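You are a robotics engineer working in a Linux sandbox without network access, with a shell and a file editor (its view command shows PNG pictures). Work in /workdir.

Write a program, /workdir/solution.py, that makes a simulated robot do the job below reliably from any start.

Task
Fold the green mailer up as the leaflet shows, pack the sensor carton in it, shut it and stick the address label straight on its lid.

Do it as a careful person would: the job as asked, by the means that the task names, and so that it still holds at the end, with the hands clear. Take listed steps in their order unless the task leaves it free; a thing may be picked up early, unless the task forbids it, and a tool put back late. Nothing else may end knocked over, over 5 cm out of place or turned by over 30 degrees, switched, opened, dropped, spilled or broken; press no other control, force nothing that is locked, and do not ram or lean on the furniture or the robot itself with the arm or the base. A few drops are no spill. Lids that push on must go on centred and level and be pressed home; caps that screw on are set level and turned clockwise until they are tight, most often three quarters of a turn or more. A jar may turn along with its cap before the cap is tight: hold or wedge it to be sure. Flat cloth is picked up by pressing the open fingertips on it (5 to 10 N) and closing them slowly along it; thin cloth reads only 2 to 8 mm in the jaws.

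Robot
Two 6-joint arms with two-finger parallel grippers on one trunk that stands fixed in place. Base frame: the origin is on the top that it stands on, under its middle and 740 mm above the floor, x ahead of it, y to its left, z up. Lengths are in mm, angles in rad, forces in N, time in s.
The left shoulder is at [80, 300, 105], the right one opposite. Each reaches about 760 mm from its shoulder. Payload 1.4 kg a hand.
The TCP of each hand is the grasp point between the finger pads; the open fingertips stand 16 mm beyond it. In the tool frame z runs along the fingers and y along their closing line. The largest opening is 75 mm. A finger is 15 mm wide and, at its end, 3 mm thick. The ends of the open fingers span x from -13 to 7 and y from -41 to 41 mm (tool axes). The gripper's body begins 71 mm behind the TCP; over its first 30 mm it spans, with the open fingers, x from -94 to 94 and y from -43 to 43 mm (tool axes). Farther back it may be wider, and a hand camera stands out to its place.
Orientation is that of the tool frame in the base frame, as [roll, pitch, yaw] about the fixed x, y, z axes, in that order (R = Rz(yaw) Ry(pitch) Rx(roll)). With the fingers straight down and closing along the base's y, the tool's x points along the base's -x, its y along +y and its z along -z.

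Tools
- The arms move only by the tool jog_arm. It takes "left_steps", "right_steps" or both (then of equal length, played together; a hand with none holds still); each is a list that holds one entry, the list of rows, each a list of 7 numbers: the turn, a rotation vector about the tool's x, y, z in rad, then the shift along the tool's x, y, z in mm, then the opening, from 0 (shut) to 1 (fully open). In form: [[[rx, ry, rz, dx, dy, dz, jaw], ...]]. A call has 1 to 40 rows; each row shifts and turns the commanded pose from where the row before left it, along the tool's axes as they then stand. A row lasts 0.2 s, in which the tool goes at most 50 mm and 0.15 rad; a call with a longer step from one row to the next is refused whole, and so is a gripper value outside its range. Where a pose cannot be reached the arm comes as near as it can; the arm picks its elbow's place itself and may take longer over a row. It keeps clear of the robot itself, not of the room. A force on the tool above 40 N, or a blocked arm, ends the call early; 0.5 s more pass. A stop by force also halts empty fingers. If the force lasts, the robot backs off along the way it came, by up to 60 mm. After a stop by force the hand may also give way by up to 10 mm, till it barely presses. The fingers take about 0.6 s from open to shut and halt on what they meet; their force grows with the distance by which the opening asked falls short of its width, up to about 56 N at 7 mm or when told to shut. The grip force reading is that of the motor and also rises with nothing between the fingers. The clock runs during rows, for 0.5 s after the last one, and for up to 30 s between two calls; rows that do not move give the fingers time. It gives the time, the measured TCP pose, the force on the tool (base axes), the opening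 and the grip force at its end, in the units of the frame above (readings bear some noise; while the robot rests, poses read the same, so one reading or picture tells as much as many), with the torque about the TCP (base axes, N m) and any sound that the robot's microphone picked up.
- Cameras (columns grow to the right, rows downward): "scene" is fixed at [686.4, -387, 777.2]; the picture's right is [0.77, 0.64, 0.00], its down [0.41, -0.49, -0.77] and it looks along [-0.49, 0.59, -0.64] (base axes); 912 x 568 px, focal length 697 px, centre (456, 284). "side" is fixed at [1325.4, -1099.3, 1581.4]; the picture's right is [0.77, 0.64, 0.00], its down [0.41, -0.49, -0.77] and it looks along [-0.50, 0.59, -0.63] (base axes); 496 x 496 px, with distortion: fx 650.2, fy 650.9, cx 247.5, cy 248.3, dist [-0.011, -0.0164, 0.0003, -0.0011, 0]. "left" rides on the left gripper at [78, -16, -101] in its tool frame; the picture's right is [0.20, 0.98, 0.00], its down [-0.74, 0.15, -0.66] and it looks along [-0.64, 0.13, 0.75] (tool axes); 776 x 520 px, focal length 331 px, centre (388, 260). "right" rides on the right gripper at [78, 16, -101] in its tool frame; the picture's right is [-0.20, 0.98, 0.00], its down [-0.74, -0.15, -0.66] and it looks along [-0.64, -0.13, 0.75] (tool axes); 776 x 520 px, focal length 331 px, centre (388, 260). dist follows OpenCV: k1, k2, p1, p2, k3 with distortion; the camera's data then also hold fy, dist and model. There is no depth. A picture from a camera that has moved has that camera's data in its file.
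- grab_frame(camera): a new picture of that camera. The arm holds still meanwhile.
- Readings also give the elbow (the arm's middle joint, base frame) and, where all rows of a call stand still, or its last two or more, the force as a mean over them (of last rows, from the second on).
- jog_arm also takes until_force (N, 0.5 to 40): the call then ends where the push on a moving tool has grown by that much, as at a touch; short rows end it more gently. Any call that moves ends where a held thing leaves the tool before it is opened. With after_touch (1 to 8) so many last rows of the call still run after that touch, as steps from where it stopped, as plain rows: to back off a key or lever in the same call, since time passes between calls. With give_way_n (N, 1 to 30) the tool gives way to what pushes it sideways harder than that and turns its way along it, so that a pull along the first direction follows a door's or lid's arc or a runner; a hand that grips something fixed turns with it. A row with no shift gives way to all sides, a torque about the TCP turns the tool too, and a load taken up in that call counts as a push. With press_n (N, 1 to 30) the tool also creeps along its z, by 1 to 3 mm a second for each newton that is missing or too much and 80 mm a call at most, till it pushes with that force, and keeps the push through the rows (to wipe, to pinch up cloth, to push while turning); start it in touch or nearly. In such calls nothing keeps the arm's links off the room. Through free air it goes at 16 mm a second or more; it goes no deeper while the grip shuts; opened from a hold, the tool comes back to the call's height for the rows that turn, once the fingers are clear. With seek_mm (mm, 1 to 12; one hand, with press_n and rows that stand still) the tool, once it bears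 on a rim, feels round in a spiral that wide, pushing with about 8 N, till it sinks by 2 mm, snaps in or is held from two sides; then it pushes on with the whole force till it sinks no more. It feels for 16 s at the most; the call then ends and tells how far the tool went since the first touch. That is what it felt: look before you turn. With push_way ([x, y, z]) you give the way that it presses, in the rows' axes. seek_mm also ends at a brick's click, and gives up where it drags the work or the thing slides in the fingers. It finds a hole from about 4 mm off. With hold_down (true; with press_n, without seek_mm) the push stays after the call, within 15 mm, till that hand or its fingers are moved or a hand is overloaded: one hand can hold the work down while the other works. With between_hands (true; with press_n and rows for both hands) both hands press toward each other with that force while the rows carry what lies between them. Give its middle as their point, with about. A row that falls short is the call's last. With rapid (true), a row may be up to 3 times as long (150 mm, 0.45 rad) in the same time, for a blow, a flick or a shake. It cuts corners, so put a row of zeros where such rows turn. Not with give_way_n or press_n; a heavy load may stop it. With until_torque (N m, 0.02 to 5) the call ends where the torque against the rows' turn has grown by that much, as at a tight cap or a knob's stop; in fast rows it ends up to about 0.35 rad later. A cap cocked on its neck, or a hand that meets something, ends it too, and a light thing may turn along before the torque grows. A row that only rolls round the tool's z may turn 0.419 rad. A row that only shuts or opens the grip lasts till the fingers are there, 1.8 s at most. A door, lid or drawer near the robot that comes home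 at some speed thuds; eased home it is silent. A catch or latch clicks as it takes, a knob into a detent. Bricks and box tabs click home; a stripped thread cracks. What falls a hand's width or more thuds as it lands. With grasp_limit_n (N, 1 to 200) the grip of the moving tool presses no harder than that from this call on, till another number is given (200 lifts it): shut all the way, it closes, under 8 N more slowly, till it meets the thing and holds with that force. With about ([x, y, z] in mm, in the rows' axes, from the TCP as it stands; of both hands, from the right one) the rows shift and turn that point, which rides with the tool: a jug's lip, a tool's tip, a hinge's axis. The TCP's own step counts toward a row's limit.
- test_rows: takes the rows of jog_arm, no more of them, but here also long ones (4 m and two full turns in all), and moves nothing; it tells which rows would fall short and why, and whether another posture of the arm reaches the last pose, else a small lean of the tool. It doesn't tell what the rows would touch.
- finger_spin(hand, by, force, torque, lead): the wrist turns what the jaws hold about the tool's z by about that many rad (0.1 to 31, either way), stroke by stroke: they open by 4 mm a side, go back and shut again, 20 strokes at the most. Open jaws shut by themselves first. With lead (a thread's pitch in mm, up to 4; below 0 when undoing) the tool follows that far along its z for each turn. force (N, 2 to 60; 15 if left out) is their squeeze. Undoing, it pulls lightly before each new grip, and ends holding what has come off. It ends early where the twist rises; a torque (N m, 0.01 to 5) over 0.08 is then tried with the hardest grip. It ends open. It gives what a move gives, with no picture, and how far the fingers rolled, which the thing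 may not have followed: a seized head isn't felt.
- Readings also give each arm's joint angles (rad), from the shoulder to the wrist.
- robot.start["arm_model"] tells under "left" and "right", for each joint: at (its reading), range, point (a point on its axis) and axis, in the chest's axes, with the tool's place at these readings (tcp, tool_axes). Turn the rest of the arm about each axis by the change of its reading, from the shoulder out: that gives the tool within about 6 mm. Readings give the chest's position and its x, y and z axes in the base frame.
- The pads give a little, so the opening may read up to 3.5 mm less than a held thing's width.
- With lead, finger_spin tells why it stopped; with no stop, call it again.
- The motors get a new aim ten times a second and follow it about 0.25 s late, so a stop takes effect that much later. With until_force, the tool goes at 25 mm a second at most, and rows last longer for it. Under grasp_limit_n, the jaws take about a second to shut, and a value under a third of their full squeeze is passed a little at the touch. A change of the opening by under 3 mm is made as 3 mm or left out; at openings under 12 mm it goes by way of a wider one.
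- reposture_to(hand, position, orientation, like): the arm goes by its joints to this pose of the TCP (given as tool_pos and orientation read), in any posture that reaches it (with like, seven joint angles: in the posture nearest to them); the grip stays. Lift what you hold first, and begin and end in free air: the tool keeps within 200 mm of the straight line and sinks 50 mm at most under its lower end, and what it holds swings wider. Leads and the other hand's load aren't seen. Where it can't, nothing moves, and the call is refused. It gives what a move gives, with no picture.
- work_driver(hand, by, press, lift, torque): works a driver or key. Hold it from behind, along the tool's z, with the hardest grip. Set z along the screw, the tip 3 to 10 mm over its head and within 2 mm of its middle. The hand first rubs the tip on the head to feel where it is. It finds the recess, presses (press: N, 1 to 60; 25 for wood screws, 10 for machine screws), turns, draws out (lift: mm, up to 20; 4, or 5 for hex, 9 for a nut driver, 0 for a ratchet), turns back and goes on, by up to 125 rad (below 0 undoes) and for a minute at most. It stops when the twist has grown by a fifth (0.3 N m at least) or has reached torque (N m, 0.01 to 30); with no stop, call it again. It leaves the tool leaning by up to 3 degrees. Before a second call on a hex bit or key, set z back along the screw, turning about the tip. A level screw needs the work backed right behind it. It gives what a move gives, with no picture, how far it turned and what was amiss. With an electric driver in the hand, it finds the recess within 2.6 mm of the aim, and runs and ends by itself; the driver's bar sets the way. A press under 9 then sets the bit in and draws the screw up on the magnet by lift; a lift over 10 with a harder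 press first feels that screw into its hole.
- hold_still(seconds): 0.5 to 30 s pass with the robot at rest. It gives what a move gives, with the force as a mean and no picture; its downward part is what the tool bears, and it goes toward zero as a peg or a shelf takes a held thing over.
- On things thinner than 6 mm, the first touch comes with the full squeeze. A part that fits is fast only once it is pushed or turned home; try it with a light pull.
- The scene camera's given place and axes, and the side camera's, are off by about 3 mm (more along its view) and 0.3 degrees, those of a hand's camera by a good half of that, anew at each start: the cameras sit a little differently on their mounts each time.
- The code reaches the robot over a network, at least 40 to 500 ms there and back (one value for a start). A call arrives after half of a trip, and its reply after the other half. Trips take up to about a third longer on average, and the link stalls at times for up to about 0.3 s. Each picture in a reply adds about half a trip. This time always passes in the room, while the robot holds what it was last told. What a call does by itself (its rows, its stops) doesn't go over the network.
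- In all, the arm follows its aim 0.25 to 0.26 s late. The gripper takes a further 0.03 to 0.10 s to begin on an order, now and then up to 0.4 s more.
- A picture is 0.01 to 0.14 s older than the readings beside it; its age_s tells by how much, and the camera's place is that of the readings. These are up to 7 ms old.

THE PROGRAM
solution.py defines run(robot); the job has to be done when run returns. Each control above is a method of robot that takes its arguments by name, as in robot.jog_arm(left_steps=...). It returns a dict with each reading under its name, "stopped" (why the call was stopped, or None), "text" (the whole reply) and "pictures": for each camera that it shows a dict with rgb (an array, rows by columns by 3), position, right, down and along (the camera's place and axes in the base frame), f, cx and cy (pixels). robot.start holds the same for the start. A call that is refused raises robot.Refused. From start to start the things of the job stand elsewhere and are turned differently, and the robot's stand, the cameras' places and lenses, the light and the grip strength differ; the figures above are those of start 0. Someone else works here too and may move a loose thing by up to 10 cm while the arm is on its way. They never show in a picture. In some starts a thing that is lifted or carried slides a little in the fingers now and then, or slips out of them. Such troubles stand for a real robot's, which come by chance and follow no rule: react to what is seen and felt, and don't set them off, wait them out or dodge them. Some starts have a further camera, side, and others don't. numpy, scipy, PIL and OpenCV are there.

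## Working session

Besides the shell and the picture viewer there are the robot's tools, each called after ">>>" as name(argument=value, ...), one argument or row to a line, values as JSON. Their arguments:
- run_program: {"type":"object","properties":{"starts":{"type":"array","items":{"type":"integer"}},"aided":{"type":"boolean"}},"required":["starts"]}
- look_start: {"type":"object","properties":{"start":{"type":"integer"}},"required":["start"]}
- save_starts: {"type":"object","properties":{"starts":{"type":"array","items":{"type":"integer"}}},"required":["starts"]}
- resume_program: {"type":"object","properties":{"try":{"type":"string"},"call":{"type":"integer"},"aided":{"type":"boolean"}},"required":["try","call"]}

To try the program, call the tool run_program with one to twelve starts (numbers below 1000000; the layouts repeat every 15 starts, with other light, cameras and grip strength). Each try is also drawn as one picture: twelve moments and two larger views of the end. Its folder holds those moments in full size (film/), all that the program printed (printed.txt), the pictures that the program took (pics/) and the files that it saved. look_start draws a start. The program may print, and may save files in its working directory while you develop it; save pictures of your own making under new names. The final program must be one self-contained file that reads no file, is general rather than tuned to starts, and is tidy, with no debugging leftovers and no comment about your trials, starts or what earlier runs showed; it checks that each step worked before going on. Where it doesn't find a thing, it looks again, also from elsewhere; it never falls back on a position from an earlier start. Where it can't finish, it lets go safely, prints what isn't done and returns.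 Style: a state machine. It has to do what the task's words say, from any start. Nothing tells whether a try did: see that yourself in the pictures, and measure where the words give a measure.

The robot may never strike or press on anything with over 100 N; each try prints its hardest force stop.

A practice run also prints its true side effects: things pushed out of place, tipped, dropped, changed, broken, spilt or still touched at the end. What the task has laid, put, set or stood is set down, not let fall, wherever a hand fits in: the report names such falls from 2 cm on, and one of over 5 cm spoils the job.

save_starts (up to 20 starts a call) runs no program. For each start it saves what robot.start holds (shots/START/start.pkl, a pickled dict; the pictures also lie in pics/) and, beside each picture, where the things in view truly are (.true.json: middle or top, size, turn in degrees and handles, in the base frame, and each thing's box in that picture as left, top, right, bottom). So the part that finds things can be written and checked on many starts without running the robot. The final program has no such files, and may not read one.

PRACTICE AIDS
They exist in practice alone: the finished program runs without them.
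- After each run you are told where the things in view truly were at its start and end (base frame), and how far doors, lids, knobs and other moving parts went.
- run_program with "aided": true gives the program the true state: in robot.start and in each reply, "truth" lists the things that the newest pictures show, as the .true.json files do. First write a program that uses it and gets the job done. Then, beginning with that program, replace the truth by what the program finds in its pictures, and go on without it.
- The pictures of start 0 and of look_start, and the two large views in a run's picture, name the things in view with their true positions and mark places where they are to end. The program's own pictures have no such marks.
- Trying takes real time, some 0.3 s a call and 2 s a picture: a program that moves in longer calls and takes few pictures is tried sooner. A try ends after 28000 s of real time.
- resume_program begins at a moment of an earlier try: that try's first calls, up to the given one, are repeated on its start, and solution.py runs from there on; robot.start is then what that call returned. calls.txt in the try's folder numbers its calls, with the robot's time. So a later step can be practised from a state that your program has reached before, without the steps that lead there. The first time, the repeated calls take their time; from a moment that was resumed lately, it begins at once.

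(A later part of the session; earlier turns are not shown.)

```bash
cd /workdir; cat src/d_fold.py
```

```text
from c_motion import *
from contextlib import suppress
from itertools import islice, product
from functools import lru_cache, partial


# ---------------------------------------------------------------- working the card

LID_BACK = 8  # degrees by which the lid is kept leaning back
GRIP = 48    # N
EAR_STAGES = (-25, 0, 35, 70, 105, 145)
LOCKED = {"outer": 90, "top": 80, "inner": 100, "front ear": 90, "back ear": 90}
SPRUNG = {"outer": 51, "top": 50, "inner": 40}
KEEPS = 0.6  # share of a fold that stays after it has been held for some seconds


@lru_cache(maxsize=500)
def frames_at(x, y, yaw, *angles):
    return panel_frames(frame((x, y, 0), rot(Z, yaw)), dict(zip(CREASES, angles)))


class Folder(Cell):
    """Ways to lift, grip, drag and fold the mailer's panels."""

    def posed(self, folds=(), place=None):
        """The panels' frames with some creases, or the mailer's place, changed."""
        folds = dict(folds)
        return frames_at(*(self.tracker["base"] if place is None else place),
                         *(folds.get(name, self.tracker.angle(name)) for name in CREASES))

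    def expect(self, folds=(), sigma=6.0, shift=3.0, place=None):
        """Tell the tracker what a move should have done."""
        for name, angle in dict(folds).items():
            self.tracker.reset(name, angle, sigma)
        if place is not None:
            self.tracker["base"][:] = place
        self.tracker.loosen("base", [shift, shift, shift / 2])

    def look(self, *cameras):
        matches = [self.tracker.update(self.view(camera), 3) for camera in cameras]
        return {name: sum(match[name] for match in matches) for name in PANELS}

    def calibrate(self, hand, count):
        """Look at the mailer from several sides, so that the tracker learns the arm's errors."""
        random, obstacles = np.random.default_rng(0), Obstacles(self, hand, other=self.where(opposite(hand)))
        eye, gaze = vec(78, -16 if hand == LEFT else 16, -101), vec(-0.64, 0.13 if hand == LEFT else -0.13, 0.75)
        poses, used = [], [self.joints(hand)]
        for _ in range(1500):
            first, tilt, second = random.random(3) * (360, 50, 360)
            R = rot(Z, first) @ rot(Y, 180 + tilt) @ rot(Z, second)
            target = apply(self.tracker.base(), random.uniform((-60, -50, 0), (30, 50, 0)))
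            pose = placed(target - R @ gaze * random.uniform(190, 290), R, eye)
            if (R @ gaze)[2] < -0.55 and len(poses) < 40:
                q = self.arms[hand].solve(pose)
                if self.arms[hand].margin(q) > 0.15 and obstacles.room(q, 0) > 35:
                    poses.append((pose, q))
        for index in range(count if poses else 0):
            gaps = [min(np.linalg.norm((q - old) * (1, 1, 1, 1, 1, 0.6)) for old in used) for _, q in poses]
            pose, q = poses[np.argmax(gaps) if index else np.argmin(gaps)]
            used.append(q)
            self.travel(hand, pose)
            self.look(hand)

    def arrive(self, hand, steps):
        first = next(iter(steps))
        self.travel(hand, first.pose, first.gap)
        self.look(hand)

    def approach(self, what, steps_of, options):
        """Choose a plan for one hand, go to its first step and look from there."""
        try:
            for self.berth in BERTHS:
                hand, details = self.choose(what, steps_of, options)
                self.park(opposite(hand))
                with suppress(Crowded):
                    self.arrive(hand, steps_of(*details))
                    if self.passes(hand, self.aims(hand, steps_of(*details))):
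                        self.trace(what, hand, details)
                        return hand, details
            raise Failed("found no room between the arms to " + what)
        finally:
            self.berth = BERTHS[0]

    # While one hand works, the other presses the mailer's base onto the table.

    def press_steps(self, spot, heading, pitch, roll, force=18):
        base = self.tracker.base()
        R, point = base[:3, :3] @ aimed(heading, pitch, roll), apply(base, (*spot, CARD + 3 * cos(pitch)))
        down = placed(point, R, TIP)
        return [Step(frame(20 * Z - R[:, 2] * 25) @ down), Step(frame(4 * Z) @ down),
                *[Step(frame(-2 * Z) @ down, force=-2 * Z)] * 3, Step(down, force=-force * Z)]

    def press(self, hand, meanwhile):
        """Hold the base down, clear of the mailer as it will stand `meanwhile`."""
        side = 1 if hand == LEFT else -1

        def steps_of(*hold):
            above, *_, down = self.press_steps(*hold)
            return [above] + [Step(down.pose, frames=frames, touch=["base"]) for frames in meanwhile]

        options = [((turn - pitch) / 10 - u / 5, hand, ((u, -side * 40), side * (90 + turn), pitch, roll))
                   for u, turn, pitch, roll in product((5, 25), (-30, 0, 20, 40), (45, 60, 75), (0, 90, -90, 180))]
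        _, hold = self.approach("hold the base down", steps_of, options)
        self.move(hand, self.press_steps(*hold)[:-1], 10)
        self.hold_down(hand, 17, 0)
        self.trace("holds", hand)
        self.expect(shift=2)

    def unpress(self, hand):
        pose = self.pose(hand)
        self.move(hand, [Step(pose), Step(frame(20 * Z - pose[:3, 2] * 25) @ pose)], 12)

    def slide(self, shift):
        """Draw the flat blank along the table under a fingertip."""
        def steps_of(*hold):
            steps, pull = self.press_steps((-35, 0), *hold, 7), 4 * unit(shift) - 8 * Z
            return steps + [Step(frame(shift * t) @ steps[-1].pose, force=pull) for t in (0, 0.65, 1.3)]

        options = [(pitch / 10, hand, (heading, pitch, roll))
                   for hand, heading, pitch, roll in product(HANDS, (0, 90, -90), (90, 70, 50), (0, 180))]
        hand, details = self.approach("slide the blank", steps_of, options)
        self.move(hand, steps_of(*details), 10)
        self.trace("slid", hand)
        self.unpress(hand)
        self.expect(shift=5 + 0.25 * np.linalg.norm(shift), place=self.tracker["base"] + 0.9 * shift)
        self.look("scene", hand)

    # The front wall is first lifted where it juts over the table's edge: one fingertip presses behind
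    # its crease, the other takes its cut edge, and the hand swings about the first.

    def pinch_steps(self, across, swing, flip):
        panel, frames = PANELS["front"], self.posed()
        outward, axis = (frames["base"][:3, :3] @ v for v in (panel.outward, panel.axis))
        R = attitude(-Z, flip * axis)
        side = np.sign(R[:, 1] @ outward)
        edge = apply(frames["front"], (HALF_DEPTH + WALL, across, CARD / 2))
        behind = min(22.0, 68 - WALL * cos(self.tracker.angle("front")))
        press = apply(frames["base"], (HALF_DEPTH - behind, across, CARD))
        dip = min(0.0, edge[2] - 13.5)

        def step(height, gap, force, turned):
            inner = TIP - side * (gap / 2 + 1.5) * Y
            pose = placed(press - outward * 1.5 + height * Z, rot(axis, turned) @ R, inner)
            return Step(pose, gap, -force * Z, inner, axis * 3 * (turned - dip), frames, ["front"])

        return [step(40 + edge[2], 75, 0, dip), step(5, 75, 0, dip), step(-2, 75, 2, dip), step(0, 75, 18, dip)] + [
            step(0, 67 - 12 * t * t, 18 + 4 * t, dip + (swing - dip) * t) for t in np.linspace(0, 1, 8)] + [
            step(45, 75, 0, swing)]

    def overhang(self, across):
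        return apply(self.tracker.base(), (HALF_DEPTH + WALL, across, 0))[0] - self.table_edge

    def pinch_up(self, places):
        options = [(swing / 2, hand, (across, swing, flip))
                   for swing, hand, across, flip in product((45, 38, 31, 24), HANDS, places, SIDES)]
        hand, details = self.approach("lift the front wall", self.pinch_steps, options)
        steps = self.pinch_steps(*details)
        for step in steps[4:-1]:
            step.gap = 0
        self.move(hand, steps[:2], 20)
        self.trim(hand, steps[1], np.eye(3)[:2], 1)
        self.move(hand, steps[2:3] * 3 + steps[3:4], 6)
        self.trace("pressed", hand)
        self.move(hand, steps[4:5] * 3, 20, grasp_limit_n=9)
        self.trace("pinched", hand)
        self.move(hand, steps[5:-1], 10, turn=0.06)
        self.trace("swung", hand)
        self.wait(4)
        self.move(hand, [Step(steps[-2].pose, 75)], 20)
        self.move(hand, steps[-1:], 20)
        rest = self.tracker.angle("front")
        self.expect({"front": max(rest, 0.5 * rest + 0.8 * details[1])}, 10, 6)
        self.look("scene", hand)

    # A raised panel is gripped by its faces; the fingers may come steeper than it stands.

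    def grip_step(self, name, grip, frames, gap=0.0, back=0.0, **load):
        spot, lean, flip = grip
        panel = PANELS[name]
        along, closing = panel.axis * sin(lean) - panel.outward * cos(lean), flip * Z
        R = np.array([cross(closing, along), closing, along]).T
        pose = frames[name] @ placed(vec(*spot, CARD / 2) + panel.outward * back, R, TIP)
        return Step(pose, gap, frames=frames, touch=[name], **load)

    def grip_depth(self, name, grip):
        return PANELS[name].length - PANELS[name].outward @ (vec(*grip[0], 0) - PANELS[name].crease)

    def scoop_steps(self, name, grip, steep):
        """From clear of the panel's edge to open fingers that have bent it up toward the angle `steep`."""
        rest, depth = self.tracker.angle(name), self.grip_depth(name, grip)
        edge = vec(*grip[0], 0) + PANELS[name].outward * depth
        final = self.posed({name: steep})
        for angle, slack, back in [(rest, 14, depth + 12), (rest, 14, 0)] + [
                (rest + (steep - rest) * t, 6 + 4 * t, 0) for t in (0.25, 0.5, 0.75, 1)]:
            frames = self.posed({name: angle})
            gap = max(13.0, depth * np.tan(np.radians(steep - angle)) + CARD / cos(steep - angle) + slack)
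            step = self.grip_step(name, grip, final, gap, back)
            shift = apply(frames[name], edge) - apply(final[name], edge)
            step.pose[:3, 3] += shift + final[name][:3, 2] * (gap - CARD - slack) / 2
            step.frames = frames
            yield step

    def scoop(self, hand, name, grip, steep):
        steps = list(self.scoop_steps(name, grip, steep))
        self.move(hand, steps[:2], 12)
        self.trace("around", hand)
        if steep - self.tracker.angle(name) > 5:
            self.move(hand, steps[2:], 5)
        self.set_gap(hand, 0, grasp_limit_n=GRIP)
        self.trace("gripped", hand)
        if not 1 < self.gap(hand) < 6:
            self.move(hand, steps[1::-1], 12)
            self.expect({name: self.tracker.angle(name)}, 10, 12)
            raise Failed("the fingers missed a panel")
        self.expect({name: steep}, 3, 4)

    def let_go(self, hand, name, grip):
        self.draw_off(hand, 24, (self.grip_depth(name, grip) + 16) / cos(grip[1]))

    def drag_way(self, goal):
        """Places that lead the mailer to the goal, turning it clockwise, clear of the other things."""
        start = self.tracker["base"].copy()
        outline = apply(inv(self.tracker.base()), np.vstack([apply(T, PANELS[name].cloud[::4])
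                                                             for name, T in self.posed({"front": 90}).items()]))
        things = cKDTree(np.vstack([*self.things.values(), BALL * 55])[:, :2])
        turn = goal[2] - start[2]
        count = int(max(abs(turn) / 14, np.linalg.norm(goal[:2] - start[:2]) / 30)) + 1
        way = [start]
        for left in range(count, 0, -1):
            plain = way[-1] + (goal - way[-1]) / left
            turned = (outline @ rot(Z, plain[2]).T)[:, :2]

            def cost(place):
                room = things.query(turned + place[:2], distance_upper_bound=60)[0].min()
                return (np.linalg.norm(place - plain) + 4 * max(0, 30 - room)
                        + 4 * max(0, place[0] + turned[:, 0].mean() - self.table_edge + 35))

            way.append(min(plain + cuboid(range(-30, 31, 10), range(-30, 31, 10), [0]), key=cost)
                       if left > 1 else goal)
        return way

    def front_grips(self, depth):
        return [((HALF_DEPTH + WALL - depth, v), lean, flip)
                for v, lean, flip in product((0, -30, 30, -55, 55), range(-40, 41, 10), SIDES)]

    def drag(self, goal):
        """Grip the front wall and take the mailer toward the goal, as far as one grip allows."""
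        way, rest = self.drag_way(goal), self.tracker.angle("front")
        upright = max(rest, 88)
        stages = [self.posed({"front": upright}, place) for place in way]
        settled = max(rest, 0.52 * upright)

        def leaving(grip, end):
            for back in (0, 0, 38):
                step = self.grip_step("front", grip, stages[end], 24 + 0.6 * (upright - settled), back)
                step.pose[:3, 3] -= stages[end]["front"][:3, 2] * (step.gap - 20) / 2
                yield step

        def steps_of(grip, steep, end):
            yield from islice(self.scoop_steps("front", grip, steep), 2)
            yield from leaving(grip, end)
            yield from (self.grip_step("front", grip, frames) for frames in stages[end::-2])

        options = [(3 * end - extra / 8, hand, (grip, rest + extra, end)) for end, extra, hand, grip
                   in product(range(len(way) - 1, 0, -2), (0, 20, 34, 47), HANDS, self.front_grips(22))
                   if rest + extra <= max(rest, 85)]
        hand, (grip, steep, end) = self.approach("drag the mailer", steps_of, options)
        self.scoop(hand, "front", grip, steep)
        raising = [self.posed({"front": angle}) for angle in np.linspace(steep, upright, 4)[1:]]
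        self.move(hand, [self.grip_step("front", grip, frames, force=-Z) for frames in raising + stages[1:end + 1]], 16)
        self.trim(hand, self.grip_step("front", grip, stages[end]), np.eye(3)[:2], 1)
        self.trace("dragged %d of %d" % (end, len(way) - 1), hand)
        self.move(hand, list(leaving(grip, end)))
        self.expect({"front": settled}, 6, 8, way[end])
        self.look("scene", hand)

    def take(self, hand, place):
        """Grip the front wall, bring the mailer to a place and hold it down there."""
        rest, side = self.tracker.angle("front"), 1 if hand == RIGHT else -1
        start = self.tracker["base"].copy()
        stages = [self.posed({"front": 89}, start + (place - start) * t) for t in np.linspace(0, 1, 5)]

        def steps_of(grip):
            return [*islice(self.scoop_steps("front", grip, rest), 2),
                    *(self.grip_step("front", grip, frames) for frames in stages[::2])]

        options = [(lean + v / 2, hand, (((HALF_DEPTH + WALL - 17, side * v), side * lean, -side),))
                   for lean, v in product((30, 37, 44), (38, 46))]
        self.release()
        _, (grip,) = self.approach("take the mailer", steps_of, options)
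        self.scoop(hand, "front", grip, rest)
        self.move(hand, [self.grip_step("front", grip, frames, force=-Z) for frames in stages], 16)
        self.trim(hand, self.grip_step("front", grip, stages[-1]), np.eye(3)[:2], 1)
        self.hold_down(hand, 16, 24)
        self.expect({"front": 89}, 3, 6, place)
        self.trace("holds", hand)
        self.look("scene")

    def carry_to(self, place):
        """Slide the mailer to a place with the hand that holds it, and let go."""
        (hand, (unloaded, gap)), before = self.holding.popitem(), self.tracker.base()
        self.expect(shift=5, place=place)
        self.play({hand: [(unloaded, 0), (self.tracker.base() @ inv(before) @ unloaded, 0)]}, 12)
        self.draw_off(hand, gap, 45)
        self.look("scene", hand)

    def fold_front(self, top):
        rest = self.tracker.angle("front")
        settled = max(rest, KEEPS * top)

        def sweep(grip, angles):
            return [self.grip_step("front", grip, self.posed({"front": angle}), force=-4 * Z) for angle in angles]

        def steps_of(grip, steep):
            yield from islice(self.scoop_steps("front", grip, steep), 2)
            yield from sweep(grip, (100, top))

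        options = [(-extra / 8, hand, (grip, rest + extra))
                   for extra, hand, grip in product((0, 12, 24), HANDS, self.front_grips(28))]
        hand, (grip, steep) = self.approach("fold the front wall", steps_of, options)
        self.scoop(hand, "front", grip, steep)
        self.move(hand, sweep(grip, np.linspace(steep, top, 8)[1:]))
        self.trace("over", hand)
        self.wait(9)
        self.move(hand, sweep(grip, np.linspace(top, settled, 6)[1:]))
        self.expect({"front": settled}, 4, 6)
        self.let_go(hand, "front", grip)
        self.look("scene", hand)

    # The back wall is folded by a wing of the lid: up to plumb while the other hand holds the base,
    # then over it while the hand itself pushes the crease onto the table.

    def back_step(self, wing, grip, back, bend, push=0.0, moment=0.0):
        """`push` (N) is downward, `moment` (N mm) is the one that the back wall's crease resists with."""
        frames = self.posed({"back": back, "lid": -LID_BACK * min(1, back / 60), wing: bend})
        forward = (moment / WALL + push * cos(back)) / max(sin(back), 0.5)
        step = self.grip_step(wing, grip, frames, force=forward * frames["base"][:3, 0] - push * Z)
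        step.point = apply(inv(step.pose), apply(frames["lid"], (-115, wing[1] * 30, 0)))
        step.touch += ["lid"]
        return step

    def wing_grips(self, leans):
        return [(hand, ("wing", s), ((-180, s * 103), lean * s, flip))
                for (hand, s), lean, flip in product(((LEFT, -1), (RIGHT, 1)), leans, SIDES)]

    def raise_back(self, top):
        rest = self.tracker.angle("back")

        def raising(wing, grip, bend, last, count):
            return [self.back_step(wing, grip, rest + (top - rest) * t, bend + (last - bend) * t)
                    for t in np.linspace(0, 1, count)]

        def steps_of(wing, grip, bend, last):
            return [*islice(self.scoop_steps(wing, grip, bend), 2), *raising(wing, grip, bend, last, 4),
                    self.back_step(wing, grip, KEEPS * top, last)]

        options = [(-(bend + last) / 4, hand, (wing, grip, bend, last)) for (hand, wing, grip), bend, last
                   in product(self.wing_grips((-30, -15, 0, 15, 30)), (15, 25, 35, 45), (0, 15, 30)) if last <= bend]
        hand, (wing, grip, bend, last) = self.approach_held(
            "raise the back wall", steps_of, options, lambda s: [(10, 0), (10, -45 * s), (30, -45 * s)])
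        self.scoop(hand, wing, grip, bend)
        self.move(hand, raising(wing, grip, bend, last, 10)[1:])
        self.trace("up", hand)
        self.wait(6)
        self.move(hand, [self.back_step(wing, grip, back, last) for back in np.linspace(top, KEEPS * top, 5)[1:]])
        self.expect({"back": KEEPS * top, "lid": 0, wing: last}, 6, 3)
        self.let_go(hand, wing, grip)
        self.expect({wing: max(0, 0.5 * bend - 8)}, 6, 1)
        self.look("scene", hand)

    def fold_back(self, top, seconds):
        """The other hand holds the mailer until the wall is plumb."""
        rest, (holder,) = self.tracker.angle("back"), self.holding
        hand, plumb = opposite(holder), min(top, 85)

        def steps_of(wing, grip, bend, last):
            return [*islice(self.scoop_steps(wing, grip, bend), 2), self.back_step(wing, grip, plumb, bend),
                    self.back_step(wing, grip, top, last)]

        options = [(-(bend - last) / 4, hand, (wing, grip, bend + self.tracker.angle(wing), last))
                   for (by, wing, grip), bend, last
                   in product(self.wing_grips((-60, -45, -30, -15, 15, 30, 45, 60)), (0, 12, 24), (0, -12)) if by == hand]
        holding, self.holding = self.holding, {} if top > 100 else self.holding
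        try:
            _, (wing, grip, bend, last) = self.choose("fold the back wall", steps_of, options)
        finally:
            self.holding = holding
        self.arrive(hand, steps_of(wing, grip, bend, last))
        self.scoop(hand, wing, grip, bend)

        def swing(start, end, push, moments):
            self.move(hand, [self.back_step(wing, grip, back, np.interp(back, (plumb, 150), (bend, last)),
                                            push, moment) for back, moment in np.linspace((start, moments[0]), (end, moments[1]), 7)[1:]])

        swing(rest, plumb, 0, (80, 180))
        self.trace("plumb", hand)
        if top > 100:
            self.move(hand, [self.back_step(wing, grip, plumb, bend, 12, 180)])
            self.expect({"back": plumb, "lid": -LID_BACK, wing: bend}, 6, 2)
            self.release()
            self.park(holder)
            self.trace("alone", hand)
            swing(plumb, top, 12, (200, 330))
            self.trace("over", hand)
            self.wait(seconds)
            swing(top, 92, 10, (250, 40))
        self.move(hand, [self.back_step(wing, grip, 92, 0, 0, 80)])
        self.trim(hand, self.back_step(wing, grip, 92, 0))
        self.trace("returned", hand)
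        self.expect({"back": 85, "lid": 0, wing: 0}, 6, 6)
        self.let_go(hand, wing, grip)
        self.look("scene", hand)

    # An ear is swept round by the shut fingers.

    def touching(self, name, spot, R, frames):
        """The pose at which the shut fingers just touch the outside of a panel, their tip by `spot`."""
        pose = placed(apply(frames[name], (*spot, 0)), R, TIP)
        fingers = np.vstack([part.cloud for part in self.arms[LEFT].hand_parts(0)[:2]])
        local = apply(inv(frames[name]) @ pose, fingers)
        depth = local[PANELS[name].depth_inside(local[:, :2]) > -2, 2].max()
        return frame(-frames[name][:3, 2] * depth) @ pose

    def ear_steps(self, name, top, aims, height, count=5):
        """`aims` are the fingers' heading (from straight inward to the back), pitch and roll at EAR_STAGES."""
        panel, rest = PANELS[name], self.tracker.angle(name)
        side, spot = name[1], (np.sign(panel.corners[0, 0]) * (HALF_DEPTH + height), name[1] * 127)
        steps = []
        for angle in [rest - 25, *np.linspace(rest, top, count)]:
            heading, pitch, roll = (np.interp(angle, EAR_STAGES, values) for values in aims)
            R = self.tracker.base()[:3, :3] @ aimed(-side * (90 + heading), pitch, side * roll)
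            frames = self.posed({name: angle})
            push = max(0, panel.stiffness * min(angle - rest, 0.42 * angle + 7) / 38)
            steps.append(Step(self.touching(name, spot, R, frames), force=push * frames[name][:3, 2],
                              frames=self.posed({name: max(angle, rest)}), touch=[name]))
        pose = steps[0].pose
        return [Step(frame(-pose[:3, 2] * 35) @ pose)] + steps

    def fold_ear(self, name, top):
        hand, rest = RIGHT if name[1] > 0 else LEFT, self.tracker.angle(name)
        if name[0] == "back ear":
            aims = [(vec(10, 35, 60, 78, 82, 92) + turn, vec(45, 38, 43, 44, 42, 36) + tilt,
                     vec(-60, -85, -120, -145, -158, -180) + roll)
                    for turn, tilt, roll in product((0, -10, -20), (0, -5, 6), (0, -12, 12))]
        else:
            aims = [np.outer(aim, np.ones(6)) for aim in product((10, -5, -20), (35, 50, 65), (0, 90, -90, 180))]
        options = [(-height / 2, hand, (top, aim, height)) for aim, height in product(aims, (14, 20, 26))]
        hand, details = self.approach("fold an ear", partial(self.ear_steps, name), options)
        steps = self.ear_steps(name, *details, 12)
        self.move(hand, steps, 12)
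        self.trace("swept", hand)
        self.trim(hand, steps[-1])
        self.trace("trimmed", hand)
        self.wait(7)
        self.expect({name: max(rest, 0.57 * top)}, 6, 2)
        self.tracker.loosen(name[0][:-4], 7 if name[0] == 'back ear' else 1)
        self.correction[hand][:] = 0
        self.move(hand, self.ear_steps(name, *details)[::-1], 15)
        self.look("scene", hand)

    # A side flap lies flat. Tipping the mailer onto it by the front wall starts its crease.

    def tipped(self, side, angle):
        base = self.tracker.base() @ turn_about(vec(0, side * HALF_WIDTH, 0), X, -side * angle)
        angles = {name: self.tracker.angle(name) for name in CREASES}
        return panel_frames(base, {**angles, "front": 88, ("outer", side): max(angle, angles["outer", side])})

    def tip_over(self, side, top):
        rest = self.tracker.angle("front")

        def tipping(grip, angles):
            for angle in angles:
                frames = self.tipped(side, angle)
                step = self.grip_step("front", grip, frames, force=-5 * Z * min(1, angle / 15))
                step.point = apply(inv(step.pose), apply(frames["outer", side], (50, side * 135, 0)))
                yield step

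        def steps_of(grip):
            return [*islice(self.scoop_steps("front", grip, rest), 2), *tipping(grip, (0, top / 2, top))]

        options = [(side * grip[0][1] / 8, hand, (grip,)) for hand, grip in product(HANDS, self.front_grips(26))]
        hand, (grip,) = self.approach("tip the mailer", steps_of, options)
        self.scoop(hand, "front", grip, rest)
        self.move(hand, list(tipping(grip, np.linspace(0, top, 7))))
        self.trace("tipped", hand)
        self.wait(5)
        self.move(hand, list(tipping(grip, np.linspace(top, 0, 7))))
        self.trace("down", hand)
        self.expect({"front": 85, ("outer", side): 0.5 * top}, 7, 8)
        self.let_go(hand, "front", grip)
        self.look("scene", hand)

    # The side is rolled up by the open hand: the upper fingertip leads the inner wall up, over and down
    # into the mailer, the lower one comes to bear on the outer wall, and shutting clicks the tabs home.

    def roll_step(self, side, hold, outer, curl, reach, pitch, gap, push):
        """The upper fingertip is on the inner wall, `reach` from its crease, and pushes it with `push` N."""
        along, first, last, flip = hold
        lean = np.interp(outer + curl, (45, 125), (first, last))
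        frames = self.posed({("outer", side): outer, ("top", side): curl, ("inner", side): curl, "lid": -LID_BACK})
        fingers = vec(0, -side * cos(pitch), -sin(pitch)) * cos(lean) - X * sin(lean)
        closing = flip * vec(0, -side * sin(pitch), cos(pitch))
        R = self.tracker.base()[:3, :3] @ np.array([cross(closing, fingers), closing, fingers]).T
        upper = TIP + flip * Y * (gap / 2 + np.interp(curl, (20, 60), (3, 0)))
        wall = frames["inner", side]
        pose = placed(apply(wall, (along, side * (153 + reach), -7 * sin(lean))), R, upper)
        touch = [(name, side) for name in ("outer", "top", "inner")]
        return Step(pose, gap, push * wall[:3, 2], upper, frames=frames, touch=touch)

    def roll_steps(self, side, hold, low):
        rest = self.tracker.angle(("outer", side))
        stages = [(rest, 0, 42, low, 14, 0), (max(rest, 45), 3, 40, low, 20, 1.5), (68, 8, 38, low, 45, 2),
                  (90, 14, 37, low + 4, 66, 3), (90, 30, 36, 48, 66, 4), (90, 45, 36, 58, 56, 4),
                  (90, 60, 34, 70, 42, 3), (90, 72, 33, 82, 30, 1.5), (90, 82, 34, 90, 26, 0)]
        steps = [self.roll_step(side, hold, *stage) for stage in stages]
        under = frame(-9 * Z) @ steps[0].pose
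        away = frame(self.tracker.base()[:3, 1] * side * 34) @ under
        return [Step(away, 14), Step(under, 14, touch=steps[0].touch)] + steps

    def roll_side(self, side):
        hand = RIGHT if side > 0 else LEFT
        options = [(-abs(last - first) / 8 - low / 6, hand, ((along, first, last, flip), low))
                   for (along, last), first, flip, low
                   in product(((27, 13), (22, 20), (17, 28)), (-10, 0, 10, 20), SIDES, (25, 35, 45))]
        hand, details = self.approach("roll up a side", partial(self.roll_steps, side), options)
        steps = self.roll_steps(side, *details)
        self.move(hand, steps, 8)
        self.trim(hand, steps[-1])
        self.trace("rolled", hand)
        self.set_gap(hand, 0, grasp_limit_n=200)
        self.trace("shut", hand)
        clicks, unloaded = self.readings["text"].count("click"), self.aim[hand]
        self.set_gap(hand, 0, grasp_limit_n=16)
        for _ in range(5):
            if clicks < 2 and apply(self.pose(hand), TIP)[2] > 7:
                self.bear(hand, -8 * Z)
                self.trace("down", hand)
                clicks += self.readings["text"].count("click")
        self.play({hand: [(frame((self.pose(hand) - unloaded)[2, 3] * Z) @ unloaded, 0)]}, 8)
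        self.draw_off(hand, 24, 75)
        self.expect({(name, side): angle for name, angle in (LOCKED if clicks else SPRUNG).items()}, 3, 3)
        self.look("scene", hand)
        return clicks
```

```bash
cd /workdir; cat src/a_geom.py
```

```text
import cv2
import numpy as np
from scipy.ndimage import map_coordinates
from scipy.spatial import ConvexHull, cKDTree
from scipy.spatial.transform import Rotation

LEFT, RIGHT = "left", "right"
HANDS = (LEFT, RIGHT)
X, Y, Z = np.eye(3)


# ---------------------------------------------------------------- geometry

def vec(*v):
    return np.array(v, float)


def unit(v):
    return np.asarray(v, float) / np.linalg.norm(v)


def sin(degrees):
    return np.sin(np.radians(degrees))


def cos(degrees):
    return np.cos(np.radians(degrees))


def cross(a, b):
    return vec(a[1] * b[2] - a[2] * b[1], a[2] * b[0] - a[0] * b[2], a[0] * b[1] - a[1] * b[0])


def rotv(v):
    return cv2.Rodrigues(np.asarray(v, float))[0]


def logv(R):
    return Rotation.from_matrix(R).as_rotvec()


def rot(axis, degrees):
    return rotv(np.asarray(axis, float) * np.radians(degrees))


def frame(p=(0, 0, 0), R=np.eye(3), blank=np.eye(4)):
    T = blank.copy()
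    T[:3, :3], T[:3, 3] = R, p
    return T


def inv(T):
    return frame(-T[:3, :3].T @ T[:3, 3], T[:3, :3].T)


def apply(T, points):
    return np.asarray(points, float) @ T[:3, :3].T + T[:3, 3]


def turn_about(point, axis, degrees):
    R = rot(axis, degrees)
    return frame(point - R @ point, R)


def blend(A, B, t):
    R = A[:3, :3] @ rotv(t * logv(A[:3, :3].T @ B[:3, :3]))
    return frame(A[:3, 3] * (1 - t) + B[:3, 3] * t, R)


def orthonormal(M):
    u, _, vt = np.linalg.svd(M)
    return u @ vt


def attitude(along, camera_side):
    """Tool axes with the fingers pointing `along` and the camera toward `camera_side`."""
    z = unit(along)
    x = unit(camera_side - z * (z @ camera_side))
    return np.array([x, cross(z, x), z]).T


def aimed(heading, pitch, roll):
    """Tool axes with the fingers toward `heading`, `pitch` under the level; the camera is on top at roll 0."""
    return rot(Z, heading) @ rot(Y, 90 + pitch) @ rot(Z, 180 + roll)


def placed(point, R, tool_point):
    """The tool pose with axes R that puts `tool_point` (tool frame) at `point`."""
    return frame(np.asarray(point, float) - R @ np.asarray(tool_point, float), R)


def cuboid(xs, ys, zs):
    return np.array([(x, y, z) for x in xs for y in ys for z in zs], float)


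# ---------------------------------------------------------------- the arms

JOINTS = [0, 1, 3, 4, 5, 6]
SERVO_STIFFNESS = vec(80, 80, 80, 10, 10, 10)  # N m / rad
TIP = vec(-3, 0, 16)                           # middle of the fingertips, tool frame
BALL = np.array([unit(p) for p in cuboid((-1, 0, 1), (-1, 0, 1), (-1, 0, 1)) if p.any()])


class Arm:
    """Kinematics of one arm, in terms of its readings."""

    def __init__(self, start, hand):
        model, chest = start["arm_model"][hand], vec(*start["chest position"])
        self.home = np.array(model["at"])[JOINTS]
        self.limits = np.array(model["range"])[JOINTS]
        self.points = np.array(model["point"])[JOINTS] + chest
        self.axes = np.array([unit(a) for a in np.array(model["axis"])[JOINTS]])
        self.tool = frame(model["tcp"] + chest, orthonormal(np.array(model["tool_axes"]).T))
        self.camera_y = -18 if hand == LEFT else 18
        self.parts = {}
        self.limits[1, 0] = -0.9    # the upper arm doesn't lean far back
        self.limits[2] = 0.35, 2.8  # the elbow is neither straight nor folded onto the arm
        wrist = self.points[5] + self.axes[5] * ((self.points[4] - self.points[5]) @ self.axes[5])
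        self.wrist = apply(inv(self.tool), wrist)
        self.radial, self.across = np.cross(self.axes[1], Z), np.cross(self.axes[5], self.axes[4])
        self.plane = [self.flat(point) for point in (*self.points[1:4], wrist)]

    def chain(self, q):
        """The tool pose, and a point on and the direction of each joint's axis."""
        T, points, axes = np.eye(4), [], []
        for p, a, d in zip(self.points, self.axes, q - self.home):
            points.append(apply(T, p))
            axes.append(T[:3, :3] @ a)
            R = rotv(a * d)
            T = T @ frame(p - R @ p, R)
        return T @ self.tool, np.array(points), np.array(axes)

    def pose(self, q):
        return self.chain(q)[0]

    def jacobian(self, q):
        T, points, axes = self.chain(q)
        return T, np.vstack([np.cross(axes, T[:3, 3] - points).T, axes.T])

    def flat(self, point):
        """A place in the arm's plane at its home readings, as reach + 1j * height."""
        return (point - self.points[0]) @ self.radial + 1j * point[2]

    def solve(self, T):
        """The joint angles for pose T, stops aside; None if it is too far."""
        wrist = apply(T, self.wrist) - self.points[0]
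        swing = np.angle((wrist[0] + 1j * wrist[1]) / (self.radial[0] + 1j * self.radial[1]))
        R = rotv(-swing * Z) @ T[:3, :3] @ self.tool[:3, :3].T
        now, home = R @ self.axes[5], self.axes[5]
        yaw = np.arcsin(home @ self.axes[1]) - np.arcsin(np.clip(now @ self.axes[1], -1, 1))
        yaw *= np.sign(self.across @ self.axes[1])
        pitch = -np.angle((now @ self.radial + 1j * now[2]) / (home @ self.radial + 1j * home[2]))
        shoulder, elbow, knuckle, rest = self.plane
        goal = (np.hypot(*wrist[:2]) + 1j * (wrist[2] + self.points[0][2])
                - (rest - knuckle) * np.exp(-1j * pitch) - shoulder)
        upper, fore = elbow - shoulder, knuckle - elbow
        cosine = (abs(goal) ** 2 + abs(upper) ** 2 - abs(fore) ** 2) / (2 * abs(goal) * abs(upper))
        if abs(cosine) > 1:
            return None
        raised = goal / abs(goal) * abs(upper) * np.exp(1j * np.arccos(cosine))
        first, second = -np.angle(raised / upper), -np.angle((goal - raised) / fore)
        rolled = (rotv(pitch * self.axes[1]) @ rotv(yaw * self.axes[4])).T @ R @ self.axes[4]
        roll = np.arctan2(rolled @ self.across, rolled @ self.axes[4])
        turns = vec(swing * self.axes[0][2], first, second - first, pitch - second, yaw, roll)
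        middle = self.limits.mean(1)
        return middle + (self.home + turns - middle + np.pi) % (2 * np.pi) - np.pi

    def margin(self, q):
        """The least distance of the joints from their stops."""
        return -np.inf if q is None else np.minimum(q - self.limits[:, 0], self.limits[:, 1] - q).min()

    def weight_torques(self, q):
        """Rough torques (N m) that the arm's own weight puts on its joints."""
        T, P, axes = self.chain(q)
        places = np.array([(P[1] + P[2]) / 2, (P[2] + P[3]) / 2, P[3], P[4], P[5], apply(T, (-44, 0, -90))])
        masses, borne_by = vec(1.4, 1.0, 0.4, 0.4, 0.4, 0.7), vec(1, 2, 3, 3, 4, 5)
        borne = masses * (borne_by >= np.arange(6)[:, None])
        levers = borne @ places - borne.sum(1)[:, None] * P
        return 9.8e-3 * (levers[:, 0] * axes[:, 1] - levers[:, 1] * axes[:, 0])

    def hand_parts(self, gap):
        """The convex bodies (tool frame) that cover the two fingers, the rail, the motor and the camera."""
        gap = round(gap)
        if gap not in self.parts:
            tip = np.array([(4, 0, 16), (-9, 0, 16), (4, 3, 16), (-9, 3, 16), (5, 0, -17), (-40, 0, -17),
                            (5, 8, -17), (-40, 8, -17)], float) + (0, gap / 2, 0)
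            root = np.array([(5, 0, -17), (-40, 0, -17), (5, 8, -17), (-40, 8, -17), (5, -2, -52), (5, 27, -42),
                             (-108, -2, -52), (-108, 34, -44)], float) + (0, gap / 2, 0)
            half, mirror = max(56, gap / 2 + 45), (1, -1, 1)
            self.parts[gap] = [Body(points) for points in (
                tip, tip * mirror, root, root * mirror, cuboid((-100, 5), (-half, half), (-82, -50)),
                cuboid((-76, -16), (-30, 30), (-215, -82)), cuboid((-16, 80), (-24, 24), (-124, -108)),
                BALL * 22 + (86, self.camera_y, -111))]
        return self.parts[gap]

    def links(self, joint_points):
        """The foot and the links as capsules: two ends and a radius each."""
        P = joint_points
        return [(P[0] * (1, 1, 0) + 30 * Z, P[1], 52), (P[1], P[2], 48), (P[2], P[3], 68), (P[3], P[5], 48)]


class Body:
    """A convex body."""

    def __init__(self, points):
        hull = ConvexHull(points)
        self.corners, self.planes = points[hull.vertices], np.unique(hull.equations.round(4), axis=0)
        pairs = self.corners[:, None], self.corners[None]
        spots = np.vstack([(pairs[0] * t + pairs[1] * (1 - t)).reshape(-1, 3) for t in (0, 0.2, 0.4)])
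        self.cloud = np.vstack([self.corners, spots[np.unique((spots / 16).round(), axis=0, return_index=True)[1]]])

    def distance(self, points):
        return (points @ self.planes[:, :3].T + self.planes[:, 3]).max(1).min()


def capsule_distance(points, a, b, radius):
    along = np.clip((points - a) @ (b - a) / ((b - a) @ (b - a)), 0, 1)
    return np.linalg.norm(points - a - along[:, None] * (b - a), axis=1).min() - radius


# ---------------------------------------------------------------- the mailer
# Mailer frame: origin on the table under the middle of the base, x toward the front wall, z up.
# Sides are named by the sign of y.

CARD = 3.0
HALF_DEPTH, HALF_WIDTH = 56.5, 88.0
WALL = 58.0
SIDES = (1, -1)


class Panel:
    """One stiff panel of the blank; it folds upward about its crease."""

    def __init__(self, parent, crease, outward, corners, cut):
        self.parent = parent
        self.crease = vec(*crease, CARD / 2)
        self.outward = vec(*outward, 0)
        self.axis = np.cross(self.outward, Z)
        self.corners = np.array(corners, float)
        self.length = ((self.corners - crease) @ outward).max()
        self.stiffness = 0.031 * np.ptp(self.corners @ self.axis[:2])  # N mm / degree
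        middle = self.corners.mean(0)
        self.spots, self.normals = np.zeros((0, 3)), np.zeros((0, 3))
        for line in cut:
            line = np.array(line, float)
            for a, b in zip(line, line[1:]):
                count = int(np.linalg.norm(b - a) / 4)
                along = unit(b - a)
                normal = vec(along[1], -along[0], 0)
                normal *= np.sign(normal[:2] @ (a - middle))
                spots = a + (b - a) * ((np.arange(count) + 0.5) / max(count, 1))[:, None]
                self.spots = np.vstack([self.spots, np.c_[spots, np.zeros(count)]])
                self.normals = np.vstack([self.normals, np.tile(normal, (count, 1))])
        hull = cv2.convexHull(self.corners.astype(np.float32))[:, 0].astype(float)
        edges = np.roll(hull, -1, 0) - hull
        inward = np.c_[-edges[:, 1], edges[:, 0]] / np.linalg.norm(edges, axis=1)[:, None]
        self.fence = inward, (inward * hull).sum(1)
        low, high = hull.min(0), hull.max(0)
        grid = cuboid(np.arange(low[0], high[0], 12), np.arange(low[1], high[1], 12), [0])[:, :2]
        rim = [a + e * t for a, e in zip(hull, edges) for t in np.arange(0, 1, 7 / np.linalg.norm(e))]
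        cloud = np.vstack([grid[self.depth_inside(grid) > 4], rim])
        self.cloud = np.c_[cloud, np.full(len(cloud), CARD / 2)]

    def depth_inside(self, xy):
        return (xy @ self.fence[0].T - self.fence[1]).min(-1)


def make_panels():
    def both(half):
        return half + [(u, -v) for u, v in half[::-1]]

    def each(*lines):
        return [[(u, s * v) for u, v in line] for line in lines for s in SIDES]

    tuck = [(-225, 73.3), (-258, 72.6), (-267.4, 69.2), (-273.2, 63), (-276.5, 55)]
    panels = {
        "base": Panel(None, (0, 0), (1, 0), both([(-56.5, 88), (56.5, 88)]),
                      each([(19, 80.0), (41, 80.0)], [(-19, 80.0), (-41, 80.0)])),
        "front": Panel("base", (56.5, 0), (1, 0), both([(56.5, 85), (114.5, 85)]),
                       each([(114.5, 12), (114.5, 84)])),
        "back": Panel("base", (-56.5, 0), (-1, 0), both([(-56.5, 85), (-115, 85)]), []),
        "lid": Panel("back", (-115, 0), (-1, 0), both([(-115, 77), (-225, 77)]), []),
        "tuck": Panel("lid", (-225, 0), (-1, 0), both(tuck), [both(tuck)]),
    }
    for s in SIDES:
        def side(points):
            return [(u, s * v) for u, v in points]

        for wall, f in (("front", 1), ("back", -1)):
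            ear = side([(f * u, v) for u, v in
                        [(112.5, 85), (111, 113), (97, 138), (63.5, 138), (60.5, 135), (60, 85)]])
            panels[wall + " ear", s] = Panel(wall, (0, s * 85), (0, s), ear, [ear])
        outer = side([(58.2, 88), (58.2, 146.4), (-58.2, 146.4), (-58.2, 88)])
        panels["outer", s] = Panel("base", (0, s * 88), (0, s), outer, [outer[:2], outer[2:]])
        panels["top", s] = Panel(("outer", s), (0, s * 146.4), (0, s),
                                 side([(54, 146.4), (54, 153), (-54, 153), (-54, 146.4)]), [])
        inner = side([(54, 153), (51.1, 209.6), (-51.1, 209.6), (-54, 153)])
        panels["inner", s] = Panel(("top", s), (0, s * 153), (0, s), inner,
                                   [side([(54, 153), (51.1, 209.6), (41, 209.6)]), side([(19, 209.6), (-19, 209.6)]),
                                    side([(-41, 209.6), (-51.1, 209.6), (-54, 153)])])
        wing = side([(-218.3, 77), (-201.3, 126.7), (-164, 126.7), (-155, 121.5), (-142.6, 113), (-128.8, 101),
                     (-118.6, 85.3), (-117, 77)])
        panels["wing", s] = Panel("lid", (0, s * 77), (0, s), wing, [wing[:-1]])
    return panels


PANELS = make_panels()
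CREASES = list(PANELS)[1:]


def panel_frames(base, angles):
    """For each panel the motion that takes it from the flat blank to where it is."""
    frames = {"base": base}
    for name in CREASES:
        panel = PANELS[name]
        frames[name] = frames[panel.parent] @ turn_about(panel.crease, panel.axis, angles[name])
    return frames


def panels_hit(frames, eye, points):
    """For each panel, how far along the rays from `eye` (1 = at `points`) it is met; inf for a miss."""
    hits = {}
    for name, T in frames.items():
        back = inv(T)
        start, ends = apply(back, eye), apply(back, points)
        face = CARD if start[2] > CARD / 2 else 0.0
        rays = ends - start
        t = (face - start[2]) / np.where(np.abs(rays[:, 2]) < 1e-9, 1e-9, rays[:, 2])
        inside = PANELS[name].depth_inside(start[:2] + rays[:, :2] * t[:, None]) > 0
        hits[name] = np.where(inside & (t > 0), t, np.inf)
    return hits
```

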